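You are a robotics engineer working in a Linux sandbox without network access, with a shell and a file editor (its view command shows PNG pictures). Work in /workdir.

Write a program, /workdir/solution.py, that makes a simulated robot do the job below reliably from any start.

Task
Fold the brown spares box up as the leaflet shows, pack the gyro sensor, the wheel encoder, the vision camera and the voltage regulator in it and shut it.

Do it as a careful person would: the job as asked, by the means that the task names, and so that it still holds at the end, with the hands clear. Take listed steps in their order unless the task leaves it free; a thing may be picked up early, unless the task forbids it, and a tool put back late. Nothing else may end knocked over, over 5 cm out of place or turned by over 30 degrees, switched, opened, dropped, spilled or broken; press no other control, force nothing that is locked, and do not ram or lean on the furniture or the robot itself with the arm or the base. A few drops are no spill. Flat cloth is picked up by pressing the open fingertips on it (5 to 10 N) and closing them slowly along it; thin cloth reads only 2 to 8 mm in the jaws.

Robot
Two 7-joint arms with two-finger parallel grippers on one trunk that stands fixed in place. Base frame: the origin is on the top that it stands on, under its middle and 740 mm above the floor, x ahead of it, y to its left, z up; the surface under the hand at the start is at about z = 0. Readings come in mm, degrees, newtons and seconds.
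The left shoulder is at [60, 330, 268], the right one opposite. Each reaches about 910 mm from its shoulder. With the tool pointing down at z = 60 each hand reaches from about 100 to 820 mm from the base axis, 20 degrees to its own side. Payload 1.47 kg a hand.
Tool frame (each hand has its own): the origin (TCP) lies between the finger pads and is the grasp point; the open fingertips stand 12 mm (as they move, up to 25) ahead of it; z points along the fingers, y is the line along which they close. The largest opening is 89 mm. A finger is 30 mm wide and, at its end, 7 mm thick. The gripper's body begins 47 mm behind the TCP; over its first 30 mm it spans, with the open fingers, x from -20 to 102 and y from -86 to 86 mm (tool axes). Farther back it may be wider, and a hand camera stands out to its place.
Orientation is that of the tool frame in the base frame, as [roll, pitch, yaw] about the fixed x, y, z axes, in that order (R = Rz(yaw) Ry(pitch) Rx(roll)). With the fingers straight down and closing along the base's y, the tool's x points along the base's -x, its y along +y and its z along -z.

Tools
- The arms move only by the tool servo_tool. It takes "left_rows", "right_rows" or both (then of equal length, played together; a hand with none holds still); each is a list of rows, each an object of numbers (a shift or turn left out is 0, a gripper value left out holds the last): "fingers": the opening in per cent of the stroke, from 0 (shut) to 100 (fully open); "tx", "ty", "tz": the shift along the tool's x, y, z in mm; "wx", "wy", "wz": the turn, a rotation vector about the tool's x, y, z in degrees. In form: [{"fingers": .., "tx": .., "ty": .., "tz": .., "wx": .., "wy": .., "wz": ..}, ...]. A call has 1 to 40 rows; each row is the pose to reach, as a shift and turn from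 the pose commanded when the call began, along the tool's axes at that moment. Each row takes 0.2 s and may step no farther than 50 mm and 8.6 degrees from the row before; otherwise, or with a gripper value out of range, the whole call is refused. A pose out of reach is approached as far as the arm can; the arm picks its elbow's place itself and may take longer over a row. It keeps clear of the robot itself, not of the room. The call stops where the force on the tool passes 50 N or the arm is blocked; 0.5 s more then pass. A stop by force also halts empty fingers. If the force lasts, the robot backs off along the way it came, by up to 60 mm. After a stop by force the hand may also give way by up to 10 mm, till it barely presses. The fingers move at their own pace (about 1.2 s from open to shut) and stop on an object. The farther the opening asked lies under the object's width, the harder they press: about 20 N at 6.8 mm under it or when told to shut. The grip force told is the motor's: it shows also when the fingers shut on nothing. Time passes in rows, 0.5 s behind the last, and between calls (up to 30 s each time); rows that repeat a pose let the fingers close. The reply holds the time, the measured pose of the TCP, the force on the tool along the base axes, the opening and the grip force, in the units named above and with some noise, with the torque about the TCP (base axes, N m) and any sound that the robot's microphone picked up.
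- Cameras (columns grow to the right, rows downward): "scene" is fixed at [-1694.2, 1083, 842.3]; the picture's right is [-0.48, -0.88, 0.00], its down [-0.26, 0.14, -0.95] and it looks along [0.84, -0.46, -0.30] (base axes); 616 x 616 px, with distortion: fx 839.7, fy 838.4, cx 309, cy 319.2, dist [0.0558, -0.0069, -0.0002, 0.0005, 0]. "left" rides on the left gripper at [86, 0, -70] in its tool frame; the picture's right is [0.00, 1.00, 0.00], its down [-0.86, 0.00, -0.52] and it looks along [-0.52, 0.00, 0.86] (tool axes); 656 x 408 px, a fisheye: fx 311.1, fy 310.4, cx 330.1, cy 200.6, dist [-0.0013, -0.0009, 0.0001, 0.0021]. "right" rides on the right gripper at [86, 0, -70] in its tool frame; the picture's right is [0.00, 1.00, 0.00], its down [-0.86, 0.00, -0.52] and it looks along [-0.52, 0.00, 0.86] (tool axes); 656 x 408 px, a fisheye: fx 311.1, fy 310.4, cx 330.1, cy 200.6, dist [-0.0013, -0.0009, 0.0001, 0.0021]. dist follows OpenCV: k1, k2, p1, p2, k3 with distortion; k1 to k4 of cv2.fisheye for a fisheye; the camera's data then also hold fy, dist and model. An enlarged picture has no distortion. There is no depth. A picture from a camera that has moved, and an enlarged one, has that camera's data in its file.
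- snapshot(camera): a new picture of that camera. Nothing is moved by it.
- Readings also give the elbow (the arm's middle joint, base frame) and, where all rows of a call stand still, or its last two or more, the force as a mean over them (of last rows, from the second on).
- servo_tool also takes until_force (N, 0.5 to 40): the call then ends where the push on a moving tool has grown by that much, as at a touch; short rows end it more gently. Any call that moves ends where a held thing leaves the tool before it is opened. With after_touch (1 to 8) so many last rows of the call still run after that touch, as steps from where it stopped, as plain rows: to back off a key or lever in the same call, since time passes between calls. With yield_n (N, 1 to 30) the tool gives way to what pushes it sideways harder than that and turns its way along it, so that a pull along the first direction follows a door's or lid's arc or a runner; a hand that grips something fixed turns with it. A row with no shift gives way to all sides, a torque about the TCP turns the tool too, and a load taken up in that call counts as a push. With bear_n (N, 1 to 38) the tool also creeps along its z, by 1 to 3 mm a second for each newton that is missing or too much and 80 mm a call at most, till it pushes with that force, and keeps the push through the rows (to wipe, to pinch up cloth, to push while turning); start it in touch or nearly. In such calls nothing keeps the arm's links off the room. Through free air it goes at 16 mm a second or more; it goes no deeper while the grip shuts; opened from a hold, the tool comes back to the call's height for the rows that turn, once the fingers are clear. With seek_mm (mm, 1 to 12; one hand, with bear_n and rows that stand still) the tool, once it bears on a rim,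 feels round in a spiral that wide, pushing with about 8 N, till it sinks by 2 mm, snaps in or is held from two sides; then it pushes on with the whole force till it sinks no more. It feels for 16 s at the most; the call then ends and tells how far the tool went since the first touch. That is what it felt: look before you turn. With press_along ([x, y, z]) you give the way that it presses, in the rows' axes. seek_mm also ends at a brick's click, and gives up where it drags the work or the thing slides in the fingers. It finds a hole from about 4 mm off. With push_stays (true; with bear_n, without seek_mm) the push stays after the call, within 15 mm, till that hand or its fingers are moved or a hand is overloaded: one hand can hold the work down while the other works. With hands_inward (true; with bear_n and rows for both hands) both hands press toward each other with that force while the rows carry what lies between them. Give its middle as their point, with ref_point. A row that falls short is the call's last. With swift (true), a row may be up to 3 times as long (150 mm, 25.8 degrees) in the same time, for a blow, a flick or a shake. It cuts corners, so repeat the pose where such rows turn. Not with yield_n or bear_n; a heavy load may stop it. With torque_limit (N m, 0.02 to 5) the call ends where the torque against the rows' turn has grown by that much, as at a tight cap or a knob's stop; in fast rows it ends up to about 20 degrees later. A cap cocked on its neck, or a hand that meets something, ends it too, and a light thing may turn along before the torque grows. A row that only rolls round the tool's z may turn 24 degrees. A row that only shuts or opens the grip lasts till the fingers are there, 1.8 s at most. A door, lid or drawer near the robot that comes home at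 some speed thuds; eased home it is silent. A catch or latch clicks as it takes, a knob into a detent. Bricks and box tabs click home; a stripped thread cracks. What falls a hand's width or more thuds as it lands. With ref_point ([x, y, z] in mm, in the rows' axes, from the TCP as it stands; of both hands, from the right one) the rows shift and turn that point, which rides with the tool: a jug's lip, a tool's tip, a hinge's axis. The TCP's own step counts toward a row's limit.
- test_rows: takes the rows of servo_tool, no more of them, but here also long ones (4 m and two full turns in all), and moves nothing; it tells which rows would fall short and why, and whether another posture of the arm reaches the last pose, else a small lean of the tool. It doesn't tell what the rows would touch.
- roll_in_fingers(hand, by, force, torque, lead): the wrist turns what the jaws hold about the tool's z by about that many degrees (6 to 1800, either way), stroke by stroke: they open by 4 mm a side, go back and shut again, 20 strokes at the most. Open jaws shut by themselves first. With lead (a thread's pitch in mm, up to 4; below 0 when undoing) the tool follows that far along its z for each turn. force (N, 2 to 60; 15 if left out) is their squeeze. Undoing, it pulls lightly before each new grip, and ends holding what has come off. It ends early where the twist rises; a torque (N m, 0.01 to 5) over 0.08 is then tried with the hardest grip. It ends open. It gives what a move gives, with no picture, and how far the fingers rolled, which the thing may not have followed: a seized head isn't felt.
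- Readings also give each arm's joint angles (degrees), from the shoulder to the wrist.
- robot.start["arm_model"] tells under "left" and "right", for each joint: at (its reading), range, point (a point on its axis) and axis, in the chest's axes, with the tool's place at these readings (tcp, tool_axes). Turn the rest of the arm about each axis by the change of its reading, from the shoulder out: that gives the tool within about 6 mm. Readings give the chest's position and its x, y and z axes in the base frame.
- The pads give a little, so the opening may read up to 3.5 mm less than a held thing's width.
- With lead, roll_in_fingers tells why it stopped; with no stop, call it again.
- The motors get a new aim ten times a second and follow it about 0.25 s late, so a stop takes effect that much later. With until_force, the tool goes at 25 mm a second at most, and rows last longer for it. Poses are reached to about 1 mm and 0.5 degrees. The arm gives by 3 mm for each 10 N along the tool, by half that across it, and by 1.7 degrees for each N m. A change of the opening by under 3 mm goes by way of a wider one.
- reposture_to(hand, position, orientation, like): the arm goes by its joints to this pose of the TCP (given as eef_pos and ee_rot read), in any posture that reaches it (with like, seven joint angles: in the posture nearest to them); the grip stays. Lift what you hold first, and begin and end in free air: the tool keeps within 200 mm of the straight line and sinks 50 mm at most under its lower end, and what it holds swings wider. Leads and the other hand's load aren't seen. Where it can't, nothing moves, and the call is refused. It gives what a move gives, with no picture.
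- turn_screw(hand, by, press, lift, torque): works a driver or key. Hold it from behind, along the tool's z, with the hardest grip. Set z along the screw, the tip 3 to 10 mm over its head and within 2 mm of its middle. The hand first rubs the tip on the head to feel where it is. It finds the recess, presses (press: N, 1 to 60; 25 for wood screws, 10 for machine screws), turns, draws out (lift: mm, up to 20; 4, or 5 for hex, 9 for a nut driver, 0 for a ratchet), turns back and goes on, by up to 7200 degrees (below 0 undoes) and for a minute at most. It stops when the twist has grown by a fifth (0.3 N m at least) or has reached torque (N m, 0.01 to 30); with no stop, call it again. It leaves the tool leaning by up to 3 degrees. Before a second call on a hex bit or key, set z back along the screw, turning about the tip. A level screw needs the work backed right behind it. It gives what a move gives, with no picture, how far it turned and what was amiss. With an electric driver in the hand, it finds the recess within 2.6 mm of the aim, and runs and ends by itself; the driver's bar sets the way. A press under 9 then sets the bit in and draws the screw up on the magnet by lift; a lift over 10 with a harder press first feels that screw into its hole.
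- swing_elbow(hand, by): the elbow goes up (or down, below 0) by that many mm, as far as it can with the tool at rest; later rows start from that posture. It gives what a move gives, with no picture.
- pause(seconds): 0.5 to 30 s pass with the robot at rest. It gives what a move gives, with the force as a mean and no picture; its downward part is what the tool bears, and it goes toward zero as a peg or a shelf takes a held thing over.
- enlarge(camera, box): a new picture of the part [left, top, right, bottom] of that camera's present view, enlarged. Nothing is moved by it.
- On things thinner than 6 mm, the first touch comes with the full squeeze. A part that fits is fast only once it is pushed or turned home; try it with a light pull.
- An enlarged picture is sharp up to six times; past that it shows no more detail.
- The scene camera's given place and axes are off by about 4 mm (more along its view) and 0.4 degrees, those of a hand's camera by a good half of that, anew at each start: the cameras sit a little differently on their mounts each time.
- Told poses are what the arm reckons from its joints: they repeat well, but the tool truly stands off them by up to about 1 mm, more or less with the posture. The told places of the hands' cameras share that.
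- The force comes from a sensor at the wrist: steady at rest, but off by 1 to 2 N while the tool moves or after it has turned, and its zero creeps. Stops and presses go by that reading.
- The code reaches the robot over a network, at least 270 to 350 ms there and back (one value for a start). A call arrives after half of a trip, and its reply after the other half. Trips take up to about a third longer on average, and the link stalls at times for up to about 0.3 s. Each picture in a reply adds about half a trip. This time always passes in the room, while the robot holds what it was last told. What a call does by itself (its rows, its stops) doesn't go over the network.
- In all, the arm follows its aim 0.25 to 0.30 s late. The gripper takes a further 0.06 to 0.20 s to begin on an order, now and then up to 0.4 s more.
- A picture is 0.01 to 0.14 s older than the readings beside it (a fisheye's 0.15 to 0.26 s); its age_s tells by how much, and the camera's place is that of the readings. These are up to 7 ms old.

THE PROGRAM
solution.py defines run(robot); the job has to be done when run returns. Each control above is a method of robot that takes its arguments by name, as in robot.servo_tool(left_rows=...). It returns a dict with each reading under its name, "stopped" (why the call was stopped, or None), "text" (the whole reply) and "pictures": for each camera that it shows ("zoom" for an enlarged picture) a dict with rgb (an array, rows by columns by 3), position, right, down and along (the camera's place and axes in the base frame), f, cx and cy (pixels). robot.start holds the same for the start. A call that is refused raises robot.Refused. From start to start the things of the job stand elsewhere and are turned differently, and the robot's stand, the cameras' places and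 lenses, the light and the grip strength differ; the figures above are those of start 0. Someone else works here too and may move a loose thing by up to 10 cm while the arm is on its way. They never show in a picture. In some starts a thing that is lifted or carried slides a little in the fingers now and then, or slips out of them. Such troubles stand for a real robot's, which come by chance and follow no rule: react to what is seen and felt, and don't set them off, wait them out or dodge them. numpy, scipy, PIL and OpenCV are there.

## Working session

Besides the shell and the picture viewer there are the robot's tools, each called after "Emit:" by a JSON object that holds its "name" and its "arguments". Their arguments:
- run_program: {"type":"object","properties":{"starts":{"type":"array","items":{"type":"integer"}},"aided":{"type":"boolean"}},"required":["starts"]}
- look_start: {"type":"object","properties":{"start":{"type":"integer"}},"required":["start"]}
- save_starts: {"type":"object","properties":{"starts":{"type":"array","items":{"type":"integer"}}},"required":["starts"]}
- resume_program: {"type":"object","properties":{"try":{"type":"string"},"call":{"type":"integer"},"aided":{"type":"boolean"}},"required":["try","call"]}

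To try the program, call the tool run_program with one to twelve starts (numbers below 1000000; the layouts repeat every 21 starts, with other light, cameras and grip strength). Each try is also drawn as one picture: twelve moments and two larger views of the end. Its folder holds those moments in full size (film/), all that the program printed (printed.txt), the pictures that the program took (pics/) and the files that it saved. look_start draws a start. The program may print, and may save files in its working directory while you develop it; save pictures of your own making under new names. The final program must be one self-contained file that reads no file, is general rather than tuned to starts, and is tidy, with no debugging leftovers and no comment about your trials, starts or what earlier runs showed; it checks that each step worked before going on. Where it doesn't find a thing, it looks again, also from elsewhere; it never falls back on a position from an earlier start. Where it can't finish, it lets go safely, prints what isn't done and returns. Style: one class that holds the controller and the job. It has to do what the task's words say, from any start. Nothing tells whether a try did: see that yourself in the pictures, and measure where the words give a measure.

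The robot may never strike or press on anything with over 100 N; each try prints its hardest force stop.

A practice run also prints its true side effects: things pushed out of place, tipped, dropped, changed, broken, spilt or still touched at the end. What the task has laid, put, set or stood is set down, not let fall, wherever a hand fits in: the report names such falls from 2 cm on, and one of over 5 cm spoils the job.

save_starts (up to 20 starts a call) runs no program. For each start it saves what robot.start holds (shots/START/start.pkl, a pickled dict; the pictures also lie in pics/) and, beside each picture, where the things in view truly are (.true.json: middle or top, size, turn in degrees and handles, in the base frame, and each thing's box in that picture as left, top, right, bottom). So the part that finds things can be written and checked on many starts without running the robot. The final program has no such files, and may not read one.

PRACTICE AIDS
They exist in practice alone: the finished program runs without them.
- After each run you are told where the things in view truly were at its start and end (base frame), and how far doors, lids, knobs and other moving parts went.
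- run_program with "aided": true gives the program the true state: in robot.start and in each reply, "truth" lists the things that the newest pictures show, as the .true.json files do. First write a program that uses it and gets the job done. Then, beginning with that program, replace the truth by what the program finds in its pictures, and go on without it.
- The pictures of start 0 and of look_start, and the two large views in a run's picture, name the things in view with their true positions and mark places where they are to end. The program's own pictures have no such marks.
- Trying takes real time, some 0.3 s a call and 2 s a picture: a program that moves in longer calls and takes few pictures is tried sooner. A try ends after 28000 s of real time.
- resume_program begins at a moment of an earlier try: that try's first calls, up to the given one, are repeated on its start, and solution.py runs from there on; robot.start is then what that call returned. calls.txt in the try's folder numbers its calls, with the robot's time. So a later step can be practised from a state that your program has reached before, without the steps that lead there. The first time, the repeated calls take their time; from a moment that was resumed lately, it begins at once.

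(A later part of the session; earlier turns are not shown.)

```bash
cd /workdir; sed -n 330,640p dev/prog.py
```

```text
        rgb /= grey
        return dict(picture, rgb=rgb, brown=rgb[..., 0] - rgb[..., 2], light=(rgb[..., 0] + rgb[..., 2]) / 2 + 8,
                    axes=np.array([picture['right'], picture['down'], picture['along']]))

    def eye(self, picture):
        return picture['position'] + self.mounts[picture['hand']][:3] @ picture['axes']

    def project(self, picture, points, mount=None):
        """The pixels (column, row) at which points of the base frame show."""
        mount = self.mounts[picture['hand']] if mount is None else mount
        local = (points - picture['position']) @ picture['axes'].T - mount[:3]
        local = local @ Rotation.from_rotvec(mount[3:], degrees=True).as_matrix()
        radius = np.linalg.norm(local[..., :2], axis=-1, keepdims=True) + 1e-9
        angle = np.minimum(np.arctan2(radius, local[..., 2:]), 1.5)
        angle = angle * np.polyval([*picture['dist'][::-1], 1], angle ** 2)
        return local[..., :2] / radius * angle * [picture['f'], picture['fy']] + [picture['cx'], picture['cy']]

    @staticmethod
    def sample(image, pixels):
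        return map_coordinates(image, [pixels[..., 1], pixels[..., 0]], order=1, cval=np.nan)

    def silhouette(self, picture):
        """Points on the box's outline as the camera should see it: their panels, their flat places, the way out."""
        frames, eye = self.fold_model(self.bends.values()), self.to_box(self.eye(picture))
        rows, solids = [], []
        for index, (_, _, outline) in enumerate(self.panels.values()):
            faces = np.array([[(*corner, z, 1) for corner in outline] for z in (0, 3)])
            solids.append(ConvexHull(np.vstack(faces) @ frames[index].T).equations)
            for start, end in zip(np.vstack(faces), np.vstack(np.roll(faces, 1, axis=1))):
                shares = np.linspace(0, 1, 2 + int(np.linalg.norm(end - start) / 4))[1:-1]
                rows += [(index, start + (end - start) * share, end - start) for share in shares]
        panel, flat, along = map(np.array, zip(*rows))
        rays = np.einsum('nij,nj->ni', frames[panel], flat) - eye
        out = np.cross(rays, np.einsum('nij,nj->ni', frames[panel], along))
        out /= np.linalg.norm(out, axis=1, keepdims=True)
        beside = rays + np.reshape([0.1, 2, 5, -0.1, -2, -5], (2, 3, 1, 1)) * out
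        free = np.ones((2, len(rays)), bool)
        for solid in solids:
            slope = beside @ solid[:, :3].T + 1e-9
            depth = -(solid @ [*eye, 1]) / slope
            hit = np.where(slope < 0, depth, 0).max(axis=-1) < np.where(slope > 0, depth, np.inf).min(axis=-1)
            free &= ~hit.any(axis=1)
        keep = free[0] != free[1]
        return panel[keep], flat[keep], np.where(free[0, :, None], out, -out)[keep]

    def find_edges(self, picture, reach):
        """Match the outline with steps from card to background, `reach` mm from it at most.

        Returns the matched points (panels, flat places, pixels, mm outward per pixel) and the panels of all points
        in plain view.
        """
        panel, flat, out = self.silhouette(picture)
        points = np.einsum('nij,nj->ni', self.fold_model(self.bends.values())[panel], flat)
        pixels = self.project(picture, self.to_base(points))
        normal = self.project(picture, self.to_base(points + out)) - pixels
        scale = np.linalg.norm(normal, axis=1, keepdims=True) + 1e-9
        normal /= scale
        offsets = np.arange(-40, 40, 0.25)
        lines = pixels[:, None] + normal[:, None] * offsets[:, None]
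        fall = -gaussian_filter1d(self.sample(picture['brown'], lines), 4, axis=1, order=1)
        fall = np.nan_to_num(fall) * np.exp(-(offsets / (reach * scale + 1)) ** 4)
        found = pixels + normal * offsets[fall.argmax(axis=1), None]
        brown, light = (self.sample(picture[layer], found + normal * [[[-3]], [[3]]]) for layer in ('brown', 'light'))
        tint = brown / light
        good = (tint[0] > self.CARD_TINT) & (tint[1] < 0.5 * tint[0]) & (light[1] > 0.35 * light[0])
        plain = self.sample(picture['light'], pixels + 3 * normal) > 0.4 * np.median(picture['light'][:250])
        return (panel[good], flat[good], found[good], (normal / scale)[good]), panel[plain | good]

    def fit_box(self, pictures, reaches, slack=(30, 4), calibrate=False):
        """Fit the box's place and bends, and on request the cameras' mounts, to the outline in the pictures.

        `slack` tells how far place and bends may be off. Returns the share of the outline that was met.
        """
        count = 3 + len(self.bends)
        state = prior = np.r_[self.box, list(self.bends.values()), self.mounts['left'], self.mounts['right']]
        spread = np.r_[slack[0], slack[0], slack[0] / 2, [slack[1] * (name in self.loose) for name in self.bends],
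                       np.tile(np.repeat([2.5, 0.3], 3), 2) * calibrate]
        free = spread > 0

        def misses(shift):
            trial = prior.copy()
            trial[free] += shift * spread[free]
            frames, mounts = self.fold_model(trial[3:count]), dict(zip(self.mounts, trial[count:].reshape(2, 6)))
            errors = []
            for picture, ((panel, flat, found, normal), _) in zip(pictures, edges):
                points = self.to_base(np.einsum('nij,nj->ni', frames[panel], flat), trial[:3])
                errors.append(((self.project(picture, points, mounts[picture['hand']]) - found) * normal).sum(axis=1))
            return np.concatenate(errors)

        def costs(shift):
            errors = misses(shift)
            return np.r_[errors / np.sqrt(1 + (3 * errors / reach) ** 2), shift]

        best = np.zeros(free.sum())
        for reach in reaches:
            edges = [self.find_edges(picture, reach) for picture in pictures]
            best = least_squares(costs, best, max_nfev=12).x
            state = prior.copy()
            state[free] += best * spread[free]
            self.box, self.bends = state[:3], dict(zip(self.panels, state[3:count]))
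            self.mounts = dict(zip(self.mounts, state[count:].reshape(2, 6)))
        return (np.abs(misses(best)) < 1.5).sum() / max(30, sum(len(shown) for _, shown in edges))

    def search_box(self, pictures, lid_sides):
        """Find the box roughly, anywhere before the robot: where its outline has card inside and none outside."""
        grid = np.mgrid[0:330:10, -300:301:10, 0:1].reshape(3, -1).T
        panel, flat, out = self.silhouette(dict(pictures[0], position=self.to_base([0, 0, 3000])))
        points = np.einsum('nij,nj->ni', self.fold_model(self.bends.values())[panel], flat)
        probes = (points + out * [[[-12]], [[12]]])[:, ::5]
        masks = [1.0 * (picture['brown'] > self.CARD_TINT * picture['light']) for picture in pictures]
        trials = []
        for self.lid_side in lid_sides:
            for yaw in range(-35, 36, 5):
                places, score = self.to_base(probes, (0, 0, yaw))[:, None] + grid[:, None], 0
                for picture, mask in zip(pictures, masks):
                    inside, outside = self.sample(mask, self.project(picture, places))
                    score = score + np.nansum(inside - outside, axis=1)
                trials.append((score.max(), self.lid_side, *grid[score.argmax(), :2], yaw))
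        _, self.lid_side, *box = max(trials)
        self.box = np.array(box, float)

    def locate(self, hand, slack=0.5):
        """Correct the box's place, which may be off by about `slack` mm, from where the hand stands."""
        met = self.fit_box([self.picture(hand)], np.geomspace(max(6, 2 * slack), 2, 4), (slack, 4))
        self.require(met > 0.3, 'the box is not where it was left')

    def above_box(self, hand):
        """The waypoint from which a hand's camera shows the whole box."""
        height = max(200, self.on_lid(self.bends['back wall'], self.bends['lid'], 190)[1] + 105)
        position = np.array([np.clip(self.box[0] + 40, 185, 255), self.box[1] + 30 * self.lid_side, height])
        return position, self.parking(hand)[1], 89

    def inspect(self, hand, bends):
        """Check from above that the box's outline shows these panels so bent, and return the picture."""
        self.bends.update(bends)
        self.loose.update(bends)
        self.travel(hand, self.above_box(hand))
        picture = self.picture(hand)
        self.require(self.fit_box([picture], (12, 6, 3, 2), (8, 8)) > 0.4, 'the box does not look as it should')
        (met, *_), shown = self.find_edges(picture, 3)
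        bent = np.array([name in bends for name in self.panels])
        self.require(bent[met].sum() > 0.6 * bent[shown].sum() - 6, 'the fold does not look as it should')
        return picture

    def gauge(self, picture, name):
        """The bend at which a panel's free edges lie best on edges in the picture, also before other card."""
        _, crease, outline = self.panels[name]
        rim = np.vstack([np.linspace(start, end, int(np.linalg.norm(end - start)))
                         for start, end in zip(np.array(outline), np.roll(outline, 1, axis=0))])
        rim = [(*point, self.HALF_CARD, 1) for point in rim if (point - crease) @ self.unit(crease) > 12]
        contrast, index = gaussian_gradient_magnitude(np.log(picture['light']), 1), list(self.panels).index(name)

        def match(angle):
            points = rim @ self.fold_model({**self.bends, name: angle}.values())[index].T
            return np.log(np.nan_to_num(self.sample(contrast, self.project(picture, self.to_base(points)))) + 0.01).sum()

        return max(range(-30, 120), key=match)

    def find_box(self, lid_sides):
        """Look for the box from both hands' parking places, and then from nearer."""
        pictures = [self.picture(hand) for hand in self.SHOULDERS]
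        for hand in self.SHOULDERS:
            self.search_box(pictures, lid_sides)
            if self.fit_box(pictures, (20, 10, 5, 3)) > 0.4:
                return
            position, rotation, _ = self.parking(hand)
            self.travel(hand, (position * [0.8, 0.35, 1.1], rotation, 89))
            pictures.append(self.picture(hand))
            self.park(hand)
        self.search_box(pictures, lid_sides)
        self.require(self.fit_box(pictures, (20, 10, 5, 3)) > 0.3, 'the box is nowhere to be seen')

    def survey(self):
        """Find the blank, and look at it from three sides with each camera to learn how these sit on the hands."""
        for hand in ('right', 'left'):
            self.reposture(hand, self.parking(hand))
        self.find_box((-1, 1))
        self.front, self.back = ('left', 'right')[::-self.lid_side]
        pictures = []
        for hand in (self.back, self.front):
            for heading, height in ((0, 200), (90, 130), (180, 170)):
                camera = self.box_axes((0, 0, 0)) @ [cos(heading), sin(heading) * sin(self.away(hand)), 0]
                position = np.array([200, 130 * np.sign(self.box[1]), height])
                self.travel(hand, (position, self.tool_axes([0, 0, -1], camera), 89))
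                pictures.append(self.picture(hand))
            self.park(hand)
        self.require(self.fit_box(pictures, (12, 6, 3, 2), calibrate=True) > 0.5, 'the views of the blank disagree')

    # ------------------------------------------------------------------ seeing the parts

    def on_level(self, picture, pixels, height):
        """The (x, y) of the points at that height which show at these pixels."""
        offset = (pixels - [picture['cx'], picture['cy']]) / [picture['f'], picture['fy']]
        radius = np.linalg.norm(offset, axis=1, keepdims=True) + 1e-9
        angle = radius / np.polyval([*picture['dist'][::-1], 1], radius ** 2)
        mount = Rotation.from_rotvec(self.mounts[picture['hand']][3:], degrees=True)
        rays, eye = mount.apply(np.c_[offset / radius * np.sin(angle), np.cos(angle)]) @ picture['axes'], self.eye(picture)
        return eye[:2] + rays[:, :2] * (height - eye[2]) / np.minimum(rays[:, 2:], -0.05)

    def in_box(self, place):
        return (np.abs(self.to_box([*place[:2], 0])[:2]) < [75, 65]).all()

    def measure_part(self, picture, name, outline):
        """How far a patch of colour is from the part's size, and its place: x, y, the height it rests at, yaw."""
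        length, width, height = self.PARTS[name]
        around = outline + 0.5 * (outline - outline.mean(axis=0))
        on_brown = np.mean(self.sample(picture['brown'] / picture['light'], around) > self.CARD_TINT) > 0.4
        floor = 3 if self.in_box(self.on_level(picture, outline, 12).mean(axis=0)) else 9 * on_brown
        middle, sides, yaw = cv2.minAreaRect(np.float32(self.on_level(picture, outline, floor + height / 2)))
        sight = [*middle, floor + height / 2] - self.eye(picture)
        sides = sides - (height - 7) * np.abs(sight[:2] / sight[2] @ [[cos(yaw), -sin(yaw)], [sin(yaw), cos(yaw)]])
        yaw += 90 * (sides[1] > sides[0])
        if name == 'wheel encoder':
            length, turns = width, np.arange(0, 360, 5)
            rings = [np.c_[middle + radius * np.c_[cos(turns), sin(turns)], np.full(len(turns), floor + 7)]
                     for radius in (28, 48)]
            plug, beyond = self.sample(picture['rgb'][..., 0], self.project(picture, np.array(rings)))
            yaw = turns[gaussian_filter1d(np.nan_to_num(plug - beyond / 2, nan=255), 2, mode='wrap').argmin()]
            middle += 3 * np.array([cos(yaw), sin(yaw)])
        misfit = np.abs(np.sort(sides) - [width, length]).max()
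        return misfit if self.unit(sight)[2] < -cos(55) else np.inf, np.array([*middle, floor, yaw])

    def spot_part(self, picture, name):
        """The misfit and the place of the patch in a picture that is most like this part."""
        smooth = cv2.GaussianBlur(np.float32(picture['rgb']), (3, 3), 0)
        hue, saturation, value = cv2.split(cv2.cvtColor(smooth, cv2.COLOR_RGB2HSV))
        low, high, least = self.COLOURS[name]
        glare = smooth[..., 0] * self.greys[picture['hand']][0] > 243
        fits = []
        for drift in (7, 10, 13):
            mask = np.uint8((low < hue) & (hue < high + drift * glare) & (saturation > least) & (value > 25))
            mask = cv2.morphologyEx(mask, cv2.MORPH_OPEN, np.ones((3, 3), np.uint8))
            fits += [self.measure_part(picture, name, cv2.convexHull(outline)[:, 0])
                     for outline in cv2.findContours(mask, cv2.RETR_EXTERNAL, cv2.CHAIN_APPROX_SIMPLE)[0]
                     if cv2.contourArea(outline) > 200]
        return min(fits, key=lambda fit: fit[0], default=(np.inf, None))

    def see_parts(self, hand):
        """Note the places of the parts that a hand's camera shows whole and lying flat; return the picture."""
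        picture = self.picture(hand)
        for name in self.PARTS:
            misfit, place = self.spot_part(picture, name)
            if misfit < 6:
                self.parts[name] = place
        return picture

    def make_out(self, pictures, name):
        """Note a part's place even if it has tumbled or is half hidden. Returns whether it shows at all."""
        misfit, place = min((self.spot_part(picture, name) for picture in pictures), key=lambda fit: fit[0])
        if misfit < 22:
            self.parts[name] = place
        return misfit < 22

    # ------------------------------------------------------------------ holding and moving the box

    def press(self, hand, spot, camera, push, lean=(0, 0), opening=0, brace=(0, 0)):
        """Hold the card down with the fingertips at `spot` (u, v), braced sideways against the other hand's push."""
        self.move(hand, [self.at((*spot, z), camera, opening, lean) for z in (60, 6)])
        inward = self.unit([*(self.SHOULDERS[hand] - self.aim[hand][0][:2]), 0]) @ self.box_axes()
        zero = np.clip(self.tare[hand][2], -5, 5)
        self.move(hand, self.WAIT * 2, bear_n=8 + zero, push_stays=True)
        bearing = dict(mm=2, bear_n=push + zero, push_stays=True)
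        self.move(hand, [self.shifted(hand, inward * push / 4)] + self.WAIT, **bearing)
        if any(brace):
            missing = (self.force(hand)[:2] + brace) / 2.2
            self.move(hand, [self.shifted(hand, [*missing, 0])] + self.WAIT, **bearing)
        self.require(self.force(hand)[2] > push / 2, 'the holding hand does not bear on the card')

    def pinch(self, hand, spot, camera, thickness, height, lean=(0, 0)):
        """Grip an upright wall from above at `spot` (u, v)."""
        self.travel(hand, self.at((*spot, 85), camera, 32, lean))
        self.locate(hand)
        over = [self.at((*spot, z), camera, opening, lean) for z, opening in ((62, 32), (height, 32), (height, 0))]
        self.move(hand, over[:1] * 2 + over[1:] + self.WAIT, mm=15)
        self.require(abs(self.width(hand) - thickness) < 2.2, 'the wall is not between the fingers')

    def pinch_side(self, hand, side, v):
        self.pinch(hand, (side * (self.SIDE_U - 2), v), self.away(hand), 3, 27, (-side * 5, 0))

    def let_go(self, hand, height=75):
        self.move(hand, [(None, None, 26)] + self.WAIT[:2])
        self.rise(hand, height)

    def slide_box(self, hand, place):
        """Slide the box, by the wall that the hand grips, to a working place."""
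        position, rotation = self.aim[hand]
        grip, turned = self.to_box(position), self.box_axes().T @ rotation
        self.box = np.array([place[0], -self.lid_side * place[1], 0.0])
        self.move(hand, [(self.to_base(grip), self.box_axes() @ turned, 0)] + self.WAIT[:1], mm=12, deg=2)

    def carry_by_far_side(self, place):
        if (np.abs(self.box - [place[0], -self.lid_side * place[1], 0]) > [6, 10, 3]).any():
            self.park(self.front)
            self.pinch_side(self.back, 1, -10)
            self.slide_box(self.back, place)
            self.let_go(self.back, 85)
        self.park(self.back)

    def far_and_near_hand(self):
        return ('left', 'right') if self.box[1] < 0 else ('right', 'left')

    def drag_blank(self):
        """Draw the flat blank to the first working place; it follows the fingertips two thirds of their way."""
        hand, flank = self.far_and_near_hand()[0], np.sign(self.box[1])
        for _ in range(12):
            way = np.abs(self.FAR_SIDE_PLACE) * [1, flank] - self.box[:2]
            if (np.abs(way) < [7, 16]).all():
                return self.park(hand)
            stroke = 1.5 * way / max(1, *np.abs(way) / 70)
            spot = np.clip(self.to_box([*([175, flank * 115] - stroke / 2), 0])[:2], [-60, -150], [110, 200])
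            self.travel(hand, self.at((*spot, 130), 0))
```

```bash
cd /workdir; sed -n 640,960p dev/prog.py
```

```text
            self.travel(hand, self.at((*spot, 130), 0))
            self.locate(hand)
            self.press(hand, spot, 0, 11)
            self.move(hand, [(self.aim[hand][0] + [*stroke, 0], None, None)] + self.WAIT[:1], mm=6)
            self.box = self.box + [*stroke / 1.5, 0]
            self.travel(hand, self.shifted(hand, [0, 0, 60]), self.above_box(hand))
            self.locate(hand, 18)
        raise RuntimeError('the blank does not follow the fingers')

    # ------------------------------------------------------------------ the tray

    def lift_edge(self, hand, hinge, out, length, camera, angle, radius):
        """Catch the edge of a flat panel on a pad and bend it up, so that it stays off the table.

        Returns by how much the edge lay farther out than reckoned.
        """
        out = np.array(out)

        def pad(r, z):
            return self.at((*(hinge + out * r), z), camera, 40, out * 6, out)

        def arc(start, end):
            return [pad(edge - np.interp(a, [0, 12], [edge - length + depth, 11]) + radius * (cos(a) - 1),
                        radius * sin(a)) for a in range(start, end + 1, 6)] + self.WAIT[:2]

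        for _ in range(3):
            self.move(hand, [pad(length + r, z) for r, z in ((6, 40), (6, 8), (6, 2), (6, -3), (6, -3), (1, -3))])
            for depth in (4, 6, 8, 10):
                self.move(hand, [pad(length - depth, -1 - 0.62 * depth)] + self.WAIT[:2])
                if self.force(hand)[:2] @ out > 8:
                    break
            edge = (self.pad_place(hand, out)[:2] - hinge) @ out
            self.move(hand, arc(0, 24))
            if self.force(hand)[:2] @ out > 3:
                self.move(hand, arc(24, angle))
                return edge + 0.5 - length
        raise RuntimeError('the edge slips off the finger')

    def fold_side(self, side):
        """Fold the far (+1) or near (-1) side up; card springs back, so it is bent nearly flat inward."""
        if side > 0:
            self.drag_blank()
        else:
            self.carry_by_far_side(self.NEAR_SIDE_PLACE)
        word, (far, near) = self.WORDS[side], self.far_and_near_hand()
        hand, holder = (near, far) if side > 0 else (far, near)
        out, camera, length, inward = np.array([side, 0]), self.away(hand), self.SIDE, sin(self.away(near))
        hinge = np.array([side * self.SIDE_U, inward * (20 if side > 0 else 3)])
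        spot = (-side * 52, self.to_box([self.box[0] - side * 52, np.sign(self.box[1]) * (130 - 4 * side), 0])[1])

        def pad(r, z, opening, lean=9):
            return self.at((*(hinge + out * r), z), camera, opening, out * lean, out)

        def bent(angle, r=length - 8):
            return pad(r * cos(angle) + 1.5 * sin(angle), 1.5 + r * sin(angle) - 1.5 * cos(angle), 16,
                       np.interp(angle, [80, 140], [9, 15]))

        opening = 60 if self.bends[word + ' side'] else 30
        hovers = {hand: pad(length + 6, 70, opening + 10, 6), holder: self.at((*spot, 70), self.away(holder), 0, -out * 11)}
        self.travel(near, hovers[near])
        self.travel(far, self.at((-70, inward * 50, 120), self.away(far)), hovers[far])
        self.locate(holder)
        self.press(holder, spot, self.away(holder), 33, -out * 11, brace=out * 5)
        self.locate(hand)
        if not self.bends[word + ' side']:
            hinge = hinge + out * self.lift_edge(hand, hinge, out, length, camera, 24, length)
        under = [pad(length + r, z, opening) for r, z in ((5, 22), (5, 2), (5, 2), (-3, 2), (-8, 2), (-8, 2))]
        arc = [pad(length * cos(a) - 8 + a / 20, length * sin(a) - 4 - a / 16, opening if a < 60 else 16)
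               for a in range(14, 81, 6)]
        self.move(hand, under + arc, mm=8)
        top = 160
        for _ in range(5):
            self.move(hand, [bent(a) for a in np.linspace(95, top, 6)] + self.WAIT * 2, mm=14)
            self.require(3 < np.linalg.norm(self.force(hand)) < 25, 'the side does not bend under the finger')
            self.bends[word + ' side'] = 80
            place = self.pad_place(hand, out)
            top = min(175, top + 147 - self.heading([(place[:2] - hinge) @ out, place[2] - self.HALF_CARD]))
            self.move(hand, [bent(a) for a in (140, 125, 110, 90, 70)], mm=14)
        self.rise(hand, 75)
        self.park(self.front, self.back)
        self.inspect(self.back, {word + ' side': 86, word + ' front ear': -12, word + ' back ear': -12})

    def fold_ear(self, side, end):
        """Swing the front (-1) or back (+1) ear of a side inward, pushing low down with the outer pad."""
        hand, holder = (self.back, self.front) if end > 0 else (self.front, self.back)
        spot, aside, lean = self.EAR_HOLDS[side, end]
        camera, out, radius = self.away(hand), np.array([side, 0]), 39 if end > 0 else 45
        hinge = np.array([side * self.SIDE_U, end * self.EAR_V])
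        finger = np.array([(side * thick, half * wide) for wide, thick in ((15, 0), (15, 6), (8, 11))
                           for half in (1, -1)])

        def astride(v, z, lean=0):
            return self.at((hinge[0], end * v, z), camera, 30, (0, -end * lean))

        def turned(angle):
            along = np.array([-side * sin(angle), end * cos(angle)])
            normal = np.array([side * cos(angle), end * sin(angle)])
            weights = np.exp(-finger @ normal / 1.5)
            corner = weights @ finger / weights.sum()
            lever = radius - np.interp(angle, [0, 70], [26, 0])
            point = hinge + lever * along + self.HALF_CARD * normal - corner
            lean = np.interp(angle, [15, 45], [8, 0])
            opening = np.interp(angle, [80, 110], [28, 22])
            return self.at((*point, 7 + lean / 4), camera, opening, out * 1.5 - along * lean, out)

        self.park(holder)
        self.pinch_side(hand, side, end * 45)
        self.slide_box(hand, self.EAR_PLACES[side, end])
        self.travel(holder, self.at((*spot, 85), aside, 0, lean))
        self.press(holder, spot, aside, 20, lean)
        self.move(hand, [astride(45, 27), astride(45, 27), astride(65, 9, 4), astride(100, 9, 8)]
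                  + [turned(a) for a in np.linspace(12, 162, 16)] + self.WAIT, mm=12)
        self.move(hand, [turned(a) for a in np.linspace(162, 70, 6)], mm=20)
        self.rise(hand, 75)
        if end > 0:
            nudge = ((12, 70), (12, 36), (-5, 36), (-5, 36), (12, 36))
            self.move(hand, [self.at((hinge[0] + side * r, 55, z), camera, 36, pad=out) for r, z in nudge], mm=12)
            self.rise(hand, 75)
        self.park(holder)
        name = self.WORDS[side] + (' back ear' if end > 0 else ' front ear')
        self.bends[name] = self.gauge(self.inspect(hand, {name: 89}), name)
        self.loose.remove(name)
        self.require(self.bends[name] > 75, 'the ear has sprung back')

    def front_pad(self, r, z, opening, lean, side=-1):
        """The front hand's outer (-1) or inner (+1) pad, r in front of the front wall's crease."""
        return self.at((0, -self.WALL_V - r, z), 0, opening, (0, -lean), (0, side))

    def front_arc(self, start, end):
        """The outer pad's way that swings the front strip up."""
        angles = np.arange(start, end + 1, 6)
        return [self.front_pad(r * cos(a), r * sin(a), 30, 20)
                for a, r in zip(angles, np.maximum(72, self.STRIP - 9 - 0.6 * angles))]

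    def hold_for_front(self, place, spot):
        self.carry_by_far_side(place)
        self.inspect(self.front, {})
        self.travel(self.front, self.front_pad(self.STRIP + 25, 110, 40, 6))
        self.travel(self.back, self.at((*spot, 75), 30, 0, (5, 6)))
        self.locate(self.back)
        self.press(self.back, spot, 30, 33, (5, 6), brace=(0, -5))

    def ease_front_strip(self):
        """Bend the front strip off the table, so that it passes over what lies in front of the box."""
        self.hold_for_front(self.EAR_PLACES[-1, -1], (45, 0))
        self.lift_edge(self.front, np.array([0, -self.WALL_V]), (0, -1), self.STRIP, 0, 48, 58)
        under = [self.front_pad(self.STRIP + r, z, 30, 20) for r, z in ((7, 44), (7, 2), (7, 2), (-3, 2), (-9, 2))]
        self.move(self.front, under + self.front_arc(0, 78) + self.front_arc(30, 72)[::-1]
                  + [self.front_pad(110, 40, 30, 20), self.front_pad(130, 90, 30, 0)], mm=12)
        self.park(self.front)
        self.rise(self.back, 110)
        self.inspect(self.back, {'front wall': 21, 'wall top': 11, 'inner wall': 10})
        self.require(self.bends['front wall'] > 10, 'the front strip has sprung back')

    def fold_front(self):
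        if self.clicks < 2:
            self.roll_front()
            self.squeeze_front()
        self.lock_front()
        self.bends.update(dict.fromkeys(self.loose, 89.3))
        self.inspect(self.front, self.LOCKED)
        self.bends.update(dict.fromkeys(self.loose, 89.3) | self.LOCKED)
        self.loose.clear()

    def roll_front(self):
        """Raise the front wall and roll the inner wall over the ears."""
        hand = self.front

        def inner(*places):
            return [self.front_pad(r, z, opening, lean, 1) for r, z, opening, lean in places]

        self.hold_for_front(self.FRONT_PLACE, (45, 45))
        self.move(hand, [self.front_pad(135, 70, 30, 10), self.front_pad(125, 15, 30, 20)], mm=20)
        self.move(hand, self.front_arc(12, 102), mm=10)
        self.move(hand, [self.front_pad(30, 75, 50, 20), self.front_pad(70, 70, 50, 15),
                         self.front_pad(75, 110, 50, 10)]
                  + inner((90, 110, 0, 10), (90, 110, 0, 10), (90, 64, 0, 10)), mm=20)
        self.move(hand, inner(*[(r, z, 0, 10) for r, z in (
            (58, 64), (43, 69), (19, 75), (-9, 74), (-22, 68), (-31, 59))]), mm=10)
        self.move(hand, inner(*[(-31, 59, opening, 9) for opening in range(5, 51, 5)]))
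        self.move(hand, inner((-38, 47, 50, 10), (-37, 40, 44, 10), (-36, 35, 38, 10), (-33, 29, 34.5, 10)), mm=4)
        self.move(hand, inner((-29, 23, 30.5, 8), (-25.5, 20, 27, 6), (-22, 17.5, 23.5, 4), (-22, 8, 23.5, 0))
                  + self.WAIT, mm=6)

    def squeeze_front(self):
        """Squeeze the inner wall home, rocking so that its tabs ride over the base.

        Leaning the grip inward then shears the inner wall down, which takes the tabs into their slots.
        """
        hand = self.front
        for _ in range(12):
            width = self.width(hand)
            if width < 10.5 and self.gripping(hand):
                break
            opening = width - 14 if width > 18 else 0
            self.move(hand, [self.at((0, width / 2 - 86, z), 0, opening, (0, -lean))
                             for z, lean in ((10, -1), (13, 5), (13, 5), (11, 0))] + self.WAIT, mm=2, deg=1.5)
        self.require(7.5 < self.width(hand) < 10.5, 'the inner wall did not come home')
        self.bends.update(self.LOCKED)
        self.park(self.back)
        leaning = [self.at((0, -79.3 - lean / 3, 10), 0, 0, (0, lean)) for lean in (0, 7, 14, 21)]
        self.move(hand, leaning + self.WAIT * 2 + [(None, None, 34)] + self.WAIT, mm=2, deg=1.5)
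        self.move(hand, [self.at((0, -79.3, z), 0, 34) for z in (12, 70)])

    def lock_front(self):
        """Press on the top of the front wall, a few times, as the tabs sit tight in their slots."""
        above, down = (self.at((0, -75, z), 0) for z in (58, 38.5))
        self.travel(self.front, self.at((0, -75, 70), 0))
        for _ in range(3):
            self.move(self.front, [above, down] + self.WAIT * 3 + [above], mm=3)
        self.rise(self.front, 70)
        self.require(self.clicks > 1, 'the tabs did not click home')

    # ------------------------------------------------------------------ the lid

    def hold_front_wall(self, place):
        """Grip the front wall, unless it is held already, and slide the box by it to a working place."""
        if self.pose(self.front)[0][2] > 70:
            self.pinch(self.front, (0, -78), 0, 9.7, 20)
        self.slide_box(self.front, place)

    def raise_lid(self):
        """Tip the tray to get a finger under the lid, swing the lid up and draw the back wall up by it."""
        hand, u = self.back, 50

        def pad(v, z, lean=0, opening=40):
            return self.at((u, v, z), 0, opening, (0, lean), (0, 1))

        def tray(tilt):
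            return self.at((0, -83 + 5 * cos(tilt) - 20 * sin(tilt), 5 * sin(tilt) + 20 * cos(tilt)), 0, 0, (0, -tilt))

        def grip(wall, crease, opening=0, along=120):
            return self.at((u, *self.on_lid(wall, crease, along)), 0, opening, (0, 90 - wall - crease))

        self.hold_front_wall(self.LID_PLACE)
        self.travel(hand, pad(335, 80, 35))
        self.move(self.front, [tray(7)])
        self.move(hand, [pad(335, 2, 35), pad(305, 2, 35)] + self.WAIT, mm=10)
        self.move(self.front, [tray(0)])
        arc = [pad(*self.on_lid(0, a, 174 - a / 20, 1.5), np.interp(a, [20, 75], [35, 0])) for a in range(5, 86, 5)]
        self.move(hand, arc + [pad(120, 178), pad(126, 178, 0, 12)] + self.WAIT + [pad(126, 160, 0, 12)], mm=20)
        self.move(hand, [grip(20, 70, 12, 140), grip(5, 85, 12, 130), grip(2, 88, 12)] + self.WAIT
                  + [grip(2, 88)] + self.WAIT, mm=8)
        self.require(1.5 < self.width(hand) < 6, 'the lid is not between the fingers')
        self.move(hand, [grip(4, 100)] + self.WAIT + [grip(4 + 96 * k, 100 - 98 * k) for k in np.linspace(0, 1, 14)]
                  + self.WAIT, mm=8)
        self.move(hand, [grip(100 - 64 * k, 2 + 52 * k) for k in np.linspace(0, 1, 8)] + [grip(36, 54, 14)]
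                  + self.WAIT + [grip(38, 52, 14, 124), grip(38, 52, 14, 170), grip(38, 52, 40, 212)], mm=12)
        self.inspect(hand, {'back wall': 40, 'lid': 47})

    def fold_wing(self, side):
        """Grip a wing of the upright lid from above and roll it round its crease, far past square."""
        hand = self.back
        v, z = self.on_lid(39, 51, 119)

        def grip(angle, opening=0, above=0):
            point = (side * (self.WING_U + 41 * cos(angle)), v - 41 * sin(angle), z + above)
            return self.at(point, -90 + side * (90 - angle), opening)

        name = self.WORDS[side] + ' wing'
        rest = self.bends[name]
        self.hold_front_wall(self.WING_PLACES[side])
        self.travel(hand, grip(rest, 70, 92))
        self.locate(hand)
        self.move(hand, [grip(rest, 70, 90), grip(rest, 70, 5), grip(rest, 14, 5)] + self.WAIT
                  + [grip(rest, 14), grip(rest)] + self.WAIT)
        self.require(1.5 < self.width(hand) < 6, 'the wing is not between the fingers')
        for start, end in ((rest, 70), (70, 70), (70, 70), (70, 95)):
            self.move(hand, [grip(a) for a in np.arange(163, start, -7.9)[::-1]] + self.WAIT * 2
                      + [grip(a) for a in np.linspace(163, end, 13)])
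            self.bends[name] = 80
        self.require(self.width(hand) > 1.5, 'the wing slipped out of the fingers')
        self.move(hand, [grip(95, 35)] + self.WAIT + [grip(90, 35), grip(90, 35, 92)])
        self.inspect(hand, {name: 89, 'flap': -26})

    def fold_lid_flap(self):
        """Grip the flap and carry the lid back while the hand tips forward, which bends the flap's crease."""
        hand = self.back

        def grip(slope, tilt, opening=0, along=16):
            v, z = self.on_lid(40, slope - 40, self.LID)
            return self.at((40, v - along * sin(tilt), z + along * cos(tilt)), 0, opening, (0, -tilt))

        self.hold_front_wall(self.WING_PLACES[-1])
        self.travel(hand, grip(85, -20, 80, 65))
        self.move(hand, [grip(85, -20, 80), grip(88, -20)] + self.WAIT * 2)
        self.require(1.5 < self.width(hand) < 6, 'the flap is not between the fingers')
        self.move(hand, [grip(88 - 73 * k, 75 * k - 20) for k in np.linspace(0, 1, 14)] + self.WAIT)
        for _ in range(2):
            self.move(hand, [grip(15 + 20 * k, 55 - 50 * k) for k in np.r_[0:1:8j, 1:0:8j]] + self.WAIT)
            self.reply = self.robot.swing_elbow(hand=hand, by=20)
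        self.require(self.width(hand) > 1.5, 'the flap slipped out of the fingers')
        self.move(hand, [grip(15 + 20 * k, 55 - 30 * k) for k in np.linspace(0, 1, 8)] + [grip(35, 25, 50)]
                  + self.WAIT + [grip(35, 25, 50, 70)])
        self.park(hand)
        self.inspect(hand, {'back wall': 13, 'lid': 31, 'flap': 68})
        self.park(hand)

    def shut_lid(self):
        """Bring the lid over from behind so that the wings run inside, and tuck the flap in."""
        hand, u = self.back, 62

        def behind(v, z, opening=0, pad=None):
            return self.at((u, v, z), 0, opening, (2, 35), pad)

        def fork(wall, crease, along):
            clear = 1.5 + 5 * max(0, sin(145 - wall - crease))
            return behind(*self.on_lid(wall, crease, along, clear), 44, (0, -1))

        def before(v, z):
            return self.at((u, v - 4.5, z - 4), 0, 0, (5, -42))

        self.hold_front_wall(self.SHUT_PLACE)
        self.travel(hand, behind(285, 170))
        self.move(hand, [behind(285, 75), behind(260, 75)])
        self.move(hand, [behind(127 + 135 * cos(a), 12 + 135 * sin(a)) for a in np.linspace(28, 88, 11)], mm=15)
        push = [behind(112, 8), behind(100, 20), behind(92, 32), behind(87, 36)]
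        self.move(hand, [behind(138, 100), behind(138, 8)] + push + self.WAIT + push[::-1], mm=8)
        self.bends.update({'back wall': 45, 'lid': 42})
        self.let_go(self.front, 80)
        self.move(self.front, [before(-95, 90), before(-95, 44), before(-83, 44)])
```

```bash
cd /workdir; sed -n 960,1220p dev/prog.py
```

```text
        self.move(self.front, [before(-95, 90), before(-95, 44), before(-83, 44)])
        self.move(hand, [behind(135, 12), behind(140, 38), fork(50, 30, 12)] + self.WAIT + [fork(50, 38, 12)], mm=6)
        self.move(hand, [fork(60, 38, 12), fork(75, 40, 13), fork(88, 42, 15), fork(91, 48, 18), fork(91, 55, 22)]
                  + self.WAIT, mm=3)
        self.require(np.linalg.norm(self.force(hand)) < 6, 'a wing does not go in')
        self.move(hand, [fork(90, 62, 29), fork(90, 70, 36)] + self.WAIT, mm=4)
        self.require(np.linalg.norm(self.force(hand)) < 6, 'a wing does not go in')
        for deeper in (0, 2, 4):
            self.move(self.front, [before(-92, 52), before(-92, 84), before(-78, 83), before(deeper - 59, 80)]
                      + self.WAIT, mm=8)
            self.move_both({hand: [fork(90, crease + deeper, 35) for crease in (76, 82, 86)] + self.WAIT,
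                            self.front: [before(-61, 70), before(-64, 62), before(-67, 58)]}, mm=3)
            self.move(self.front, [before(-90, 64)])
            self.move(hand, [fork(90, 91, 34)] + self.WAIT, mm=2)
            if self.force(hand)[2] < 9:
                break
            self.move(hand, [fork(90, 70, 36)] + self.WAIT, mm=4)
        else:
            raise RuntimeError('the flap does not go in')
        self.move(hand, [self.shifted(hand, [0, 10, 40])])
        self.move(self.front, [before(-90, 140)])
        self.park(self.front)
        self.inspect(hand, self.SHUT)

    def press_lid(self):
        """Press the lid level with the walls, and no farther than needed: it has no stop."""
        for height in (49.5, 46, 42):
            self.travel(self.back, self.at((0, -50, 110), 0))
            self.move(self.back, [self.at((0, -50, height), 0)], until_force=10)
            self.rise(self.back, 150)
            if self.gauge(self.inspect(self.back, self.SHUT), 'lid') > 89:
                return self.park(self.back)
        raise RuntimeError('the lid does not stay down')

    # ------------------------------------------------------------------ the parts

    def swung(self, hand, waypoint):
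        """The way from a pose close beside an arm's column, round the column, to the robot's front."""
        column = np.array([*self.SHOULDERS[hand], 0])
        position, rotation, opening = waypoint
        angle = -45 * np.sign(column[1]) - self.wrist_angles(hand, waypoint)[0]
        if np.linalg.norm((position - column)[:2]) > 290 and position[0] > 130:
            return [waypoint]
        turns = Rotation.from_euler('z', np.linspace([0], [angle], 2 + int(abs(angle) / 22)), degrees=True)
        return [(column + turn @ (position - column), turn @ rotation, opening) for turn in turns.as_matrix()]

    def reachable(self, hand, waypoints):
        rows = self.rows(hand, self.route(hand, waypoints))
        return 'short by' not in self.robot.test_rows(**{hand + '_rows': rows})['text']

    def room_at(self, points, name):
        """How far these points of the table are from the box's walls and from the other parts."""
        inside = np.abs(self.to_box(points)[:, :2]) - [self.SIDE_U, self.EAR_V]
        room = np.abs(inside.max(axis=1)).min() - 5
        for other, (x, y, _, yaw) in self.parts.items():
            if other != name:
                local = (points[:, :2] - [x, y]) @ [[cos(yaw), -sin(yaw)], [sin(yaw), cos(yaw)]]
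                room = min(room, (np.abs(local) - np.array(self.PARTS[other][:2]) / 2).max(axis=1).min())
        return room

    def holding(self, place, lean, opening, above=0):
        """The waypoint with the fingers round a part that rests at `place` (x, y, z, the camera's heading)."""
        camera = np.array([cos(place[3]), sin(place[3]), 0])
        rotation = self.tool_axes([0, 0, -cos(lean)] - camera * sin(lean), camera)
        return place[:3] + [0, 0, 2 + 15 * sin(abs(lean)) + above] - 24.5 * rotation[:, 2], rotation, opening

    def choose_grip(self, hand, name, slot):
        """The turn against the part, the lean and the part's size across the jaws of the best grip in reach."""
        grips = []
        for turn in (0, 90, 180, 270):
            place, span = self.parts[name] + [0, 0, 0, turn], self.PARTS[name][turn % 180 == 0]
            fingers = [(x, side * (span / 2 + 16), 0) for x in (-15, 0, 15) for side in (1, -1)]
            room = self.room_at(place[:3] + fingers @ self.holding(place, 0, 0)[1].T, name)
            for lean in range(-20, 21, 5):
                hover = self.holding(place, lean, span + 18, self.CARRY - place[2])
                radius = np.linalg.norm((hover[0] - 247 * hover[1][:, 2])[:2] - self.SHOULDERS[hand])
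                if radius > 203 and abs(self.wrist_angles(hand, hover)[1]) < 160:
                    cost = abs(lean) + span + max(0, 225 - radius) + 4 * max(0, 4 - room)
                    grips.append((cost, turn, lean, span, hover))
        for _, turn, lean, span, hover in sorted(grips, key=lambda grip: grip[0]):
            way = self.swung(hand, hover)
            down = self.holding(self.parts[name] + [0, 0, 0, turn], lean, span + 18)
            if self.reachable(hand, way[::-1] + [down] + way + [self.holding(slot, lean, span, z) for z in (self.CARRY - 3, 0)]):
                return turn, lean, span
        raise RuntimeError(f'the {name} is out of reach')

    def free_slot(self, name):
        """The first place (u, v) in the box where the other parts leave room for this one."""
        footprint = np.mgrid[-20:21:10, -24:25:12, 0:1].reshape(3, -1).T
        return max(self.SLOTS, key=lambda spot: min(2, self.room_at(self.to_base(footprint + [*spot, 0]), name)))

    def carry_part(self, hand, name):
        """Take a part and set it down in the box. Returns whether it got there in the fingers."""

        def slot():
            camera = self.box_axes() @ [0, sin(self.away(hand)), 0]
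            return np.array([*self.to_base([*self.free_slot(name), 3]), self.heading(camera)])

        def round_part(above, opening):
            return self.holding(self.parts[name] + [0, 0, 0, turn], lean, opening, above)

        turn, lean, span = self.choose_grip(hand, name, slot())
        way = self.swung(hand, round_part(self.CARRY - self.parts[name][2], None))
        self.move(hand, [(None, None, 89)])
        self.travel(hand, *way[::-1])
        expected = self.parts.pop(name)
        if self.make_out([self.picture(hand)], name):
            change = self.parts[name] - expected
            turn -= 180 * round(change[3] / 180)
            if np.linalg.norm(change[:2]) < 12 and abs(sin(change[3])) < 0.5:
                self.grip_part(hand, round_part, span)
                del self.parts[name]
        self.move(hand, self.route(hand, way), mm=25)
        if self.carrying():
            self.move(hand, self.route(hand, [self.holding(slot(), lean, None, self.CARRY - 3)]), mm=25)
        if self.carrying():
            self.locate(hand)
            self.move(hand, [self.holding(slot(), lean, None, above) for above in (self.CARRY - 3,) * 2 + (22,)], mm=15)
        return self.carrying() and self.set_down(hand)

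    def grip_part(self, hand, round_part, span):
        """Lower the fingers round a part and close them, unless they land on something on the way."""
        self.move(hand, [(None, None, span + 18)] + [round_part(above, span + 18) for above in (42, 42, 36)], mm=15)
        if self.move(hand, [round_part(0, span + 18)], mm=4, until_force=6):
            if self.aim[hand][0][2] > round_part(10, None)[0][2]:
                return
            self.move(hand, [self.shifted(hand, [0, 0, 3])])
        self.move(hand, [(None, None, span - 9)] + self.WAIT)
        if not self.gripping(hand):
            self.move(hand, [(None, None, 0)] + self.WAIT)
        self.carrier = hand

    def carrying(self):
        if self.carrier and (self.width(self.carrier) < 10 or self.reply[self.carrier + '_grip_force'] < 5):
            self.carrier = None
        return bool(self.carrier)

    def set_down(self, hand):
        """Lower the part till it stands and let go. Returns whether it was still in the fingers."""
        position, rotation = self.aim[hand]
        drop = position[2] + 24.5 * rotation[2, 2] - 15 * abs(rotation[2, 0])
        if not self.move(hand, [self.shifted(hand, [0, 0, 10 - drop])], mm=3, until_force=4):
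            self.move(hand, [self.shifted(hand, [0, 0, -9])], mm=1, until_force=3)
        held, self.carrier = self.carrying(), None
        self.move(hand, [(None, None, self.width(hand) + 10)] + self.WAIT)
        return held

    def pack(self, name):
        """Bring a part into the box; one that has slipped into it is taken up again and set down in its place."""
        set_down = False
        for attempt in range(8):
            if self.twisted(self.front):
                self.park(self.front)
            self.travel(self.front, self.above_box(self.front))
            if name not in self.parts:
                self.search_part(name)
            inside = self.in_box(self.parts[name])
            if inside and (set_down or attempt > 3):
                return
            hand = self.front if inside or self.parts[name][1] * self.lid_side < 110 else self.back
            self.park(*set(self.SHOULDERS) - {hand})
            set_down = self.carry_part(hand, name)
            self.rise(hand, 110)
            self.park(self.back)
        raise RuntimeError(f'the {name} did not get into the box')

    def search_part(self, name):
        """Look into the box, then round the arms' columns, till the part shows."""
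        pictures = [self.see_parts(self.front)]
        for hand in (self.front, self.back):
            for heading in np.array([-60, 0, 60]) * np.sign(self.SHOULDERS[hand][1]):
                if name in self.parts:
                    return
                outward = np.array([cos(heading), sin(heading), 0])
                view = ([*self.SHOULDERS[hand], 270] + 250 * outward, self.tool_axes([0, 0, -1], outward), 89)
                way = self.swung(hand, view)
                self.travel(hand, *way[::-1])
                pictures.append(self.see_parts(hand))
                self.travel(hand, *way)
            self.park(hand)
        self.require(self.make_out(pictures, name), f'the {name} is nowhere to be seen')

    def make_room_to_pack(self):
        self.hold_front_wall(self.PACK_PLACE)
        self.let_go(self.front, 110)
        self.inspect(self.front, {})

    # ------------------------------------------------------------------ the job

    def steps(self):
        return [
            ('find the blank', self.survey),
            ('fold the far side up', lambda: self.fold_side(1)),
            ('fold the near side up', lambda: self.fold_side(-1)),
            ('fold the far front ear in', lambda: self.fold_ear(1, -1)),
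            ('fold the near front ear in', lambda: self.fold_ear(-1, -1)),
            ('ease the front strip off the table', self.ease_front_strip),
            ('fold the far back ear in', lambda: self.fold_ear(1, 1)),
            ('fold the near back ear in', lambda: self.fold_ear(-1, 1)),
            ('fold and lock the front wall', self.fold_front),
            ('raise the back wall', self.raise_lid),
            ('fold the far wing', lambda: self.fold_wing(1)),
            ('fold the near wing', lambda: self.fold_wing(-1)),
            ('fold the flap', self.fold_lid_flap),
            ('make room to pack', self.make_room_to_pack),
            *[(f'pack the {name}', lambda part=name: self.pack(part)) for name in self.PARTS],
            ('shut the lid', self.shut_lid),
            ('press the lid home', self.press_lid)]

    def attempt(self, action, *arguments):
        """Do something and return what went wrong, if anything."""
        try:
            action(*arguments)
        except (RuntimeError, self.robot.Refused) as trouble:
            return trouble
        return None

    def withdraw(self):
        """Set down or let go what the hands hold, and draw them back along their fingers."""
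        if self.carrying():
            self.attempt(self.set_down, self.carrier)
        paths = {}
        for hand, (position, rotation) in self.aim.items():
            opening = self.width(hand) + 14 if self.width(hand) > 1.5 else None
            paths[hand] = [(None, None, opening)] + self.WAIT + [(position - 55 * rotation[:, 2], None, None)]
        self.move_both(paths, mm=10)

    def stand_clear(self):
        self.attempt(self.withdraw)
        height = self.above_box(self.front)[0][2] - 50
        self.attempt(self.move_both, {hand: [self.shifted(hand, [0, 0, max(0, height - position[2])])]
                                      for hand, (position, _) in self.aim.items()})
        for hand in (self.back, self.front, self.back):
            if self.attempt(self.park, hand):
                self.attempt(self.rise, hand, height + 80)
                self.attempt(self.reposture, hand, self.parking(hand))

    def find_again(self):
        self.find_box([self.lid_side])
        self.inspect(self.front, {})
        self.park(self.front)

    def work(self):
        """Take the steps in turn; after a mishap, stand clear, look for the box anew and repeat the step."""
        steps = self.steps()
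        for index, (name, step) in enumerate(steps):
            for repeat in range(4):
                trouble = (index and repeat and self.attempt(self.find_again)) or self.attempt(step)
                if not trouble:
                    break
                print(f'Could not {name}: {trouble}.')
                self.stand_clear()
            else:
                print('Not done: ' + '; '.join(name for name, _ in steps[index:]) + '.')
                return
        print('The box is folded, packed and shut.')


def run(robot):
    BoxPacker(robot).work()
```

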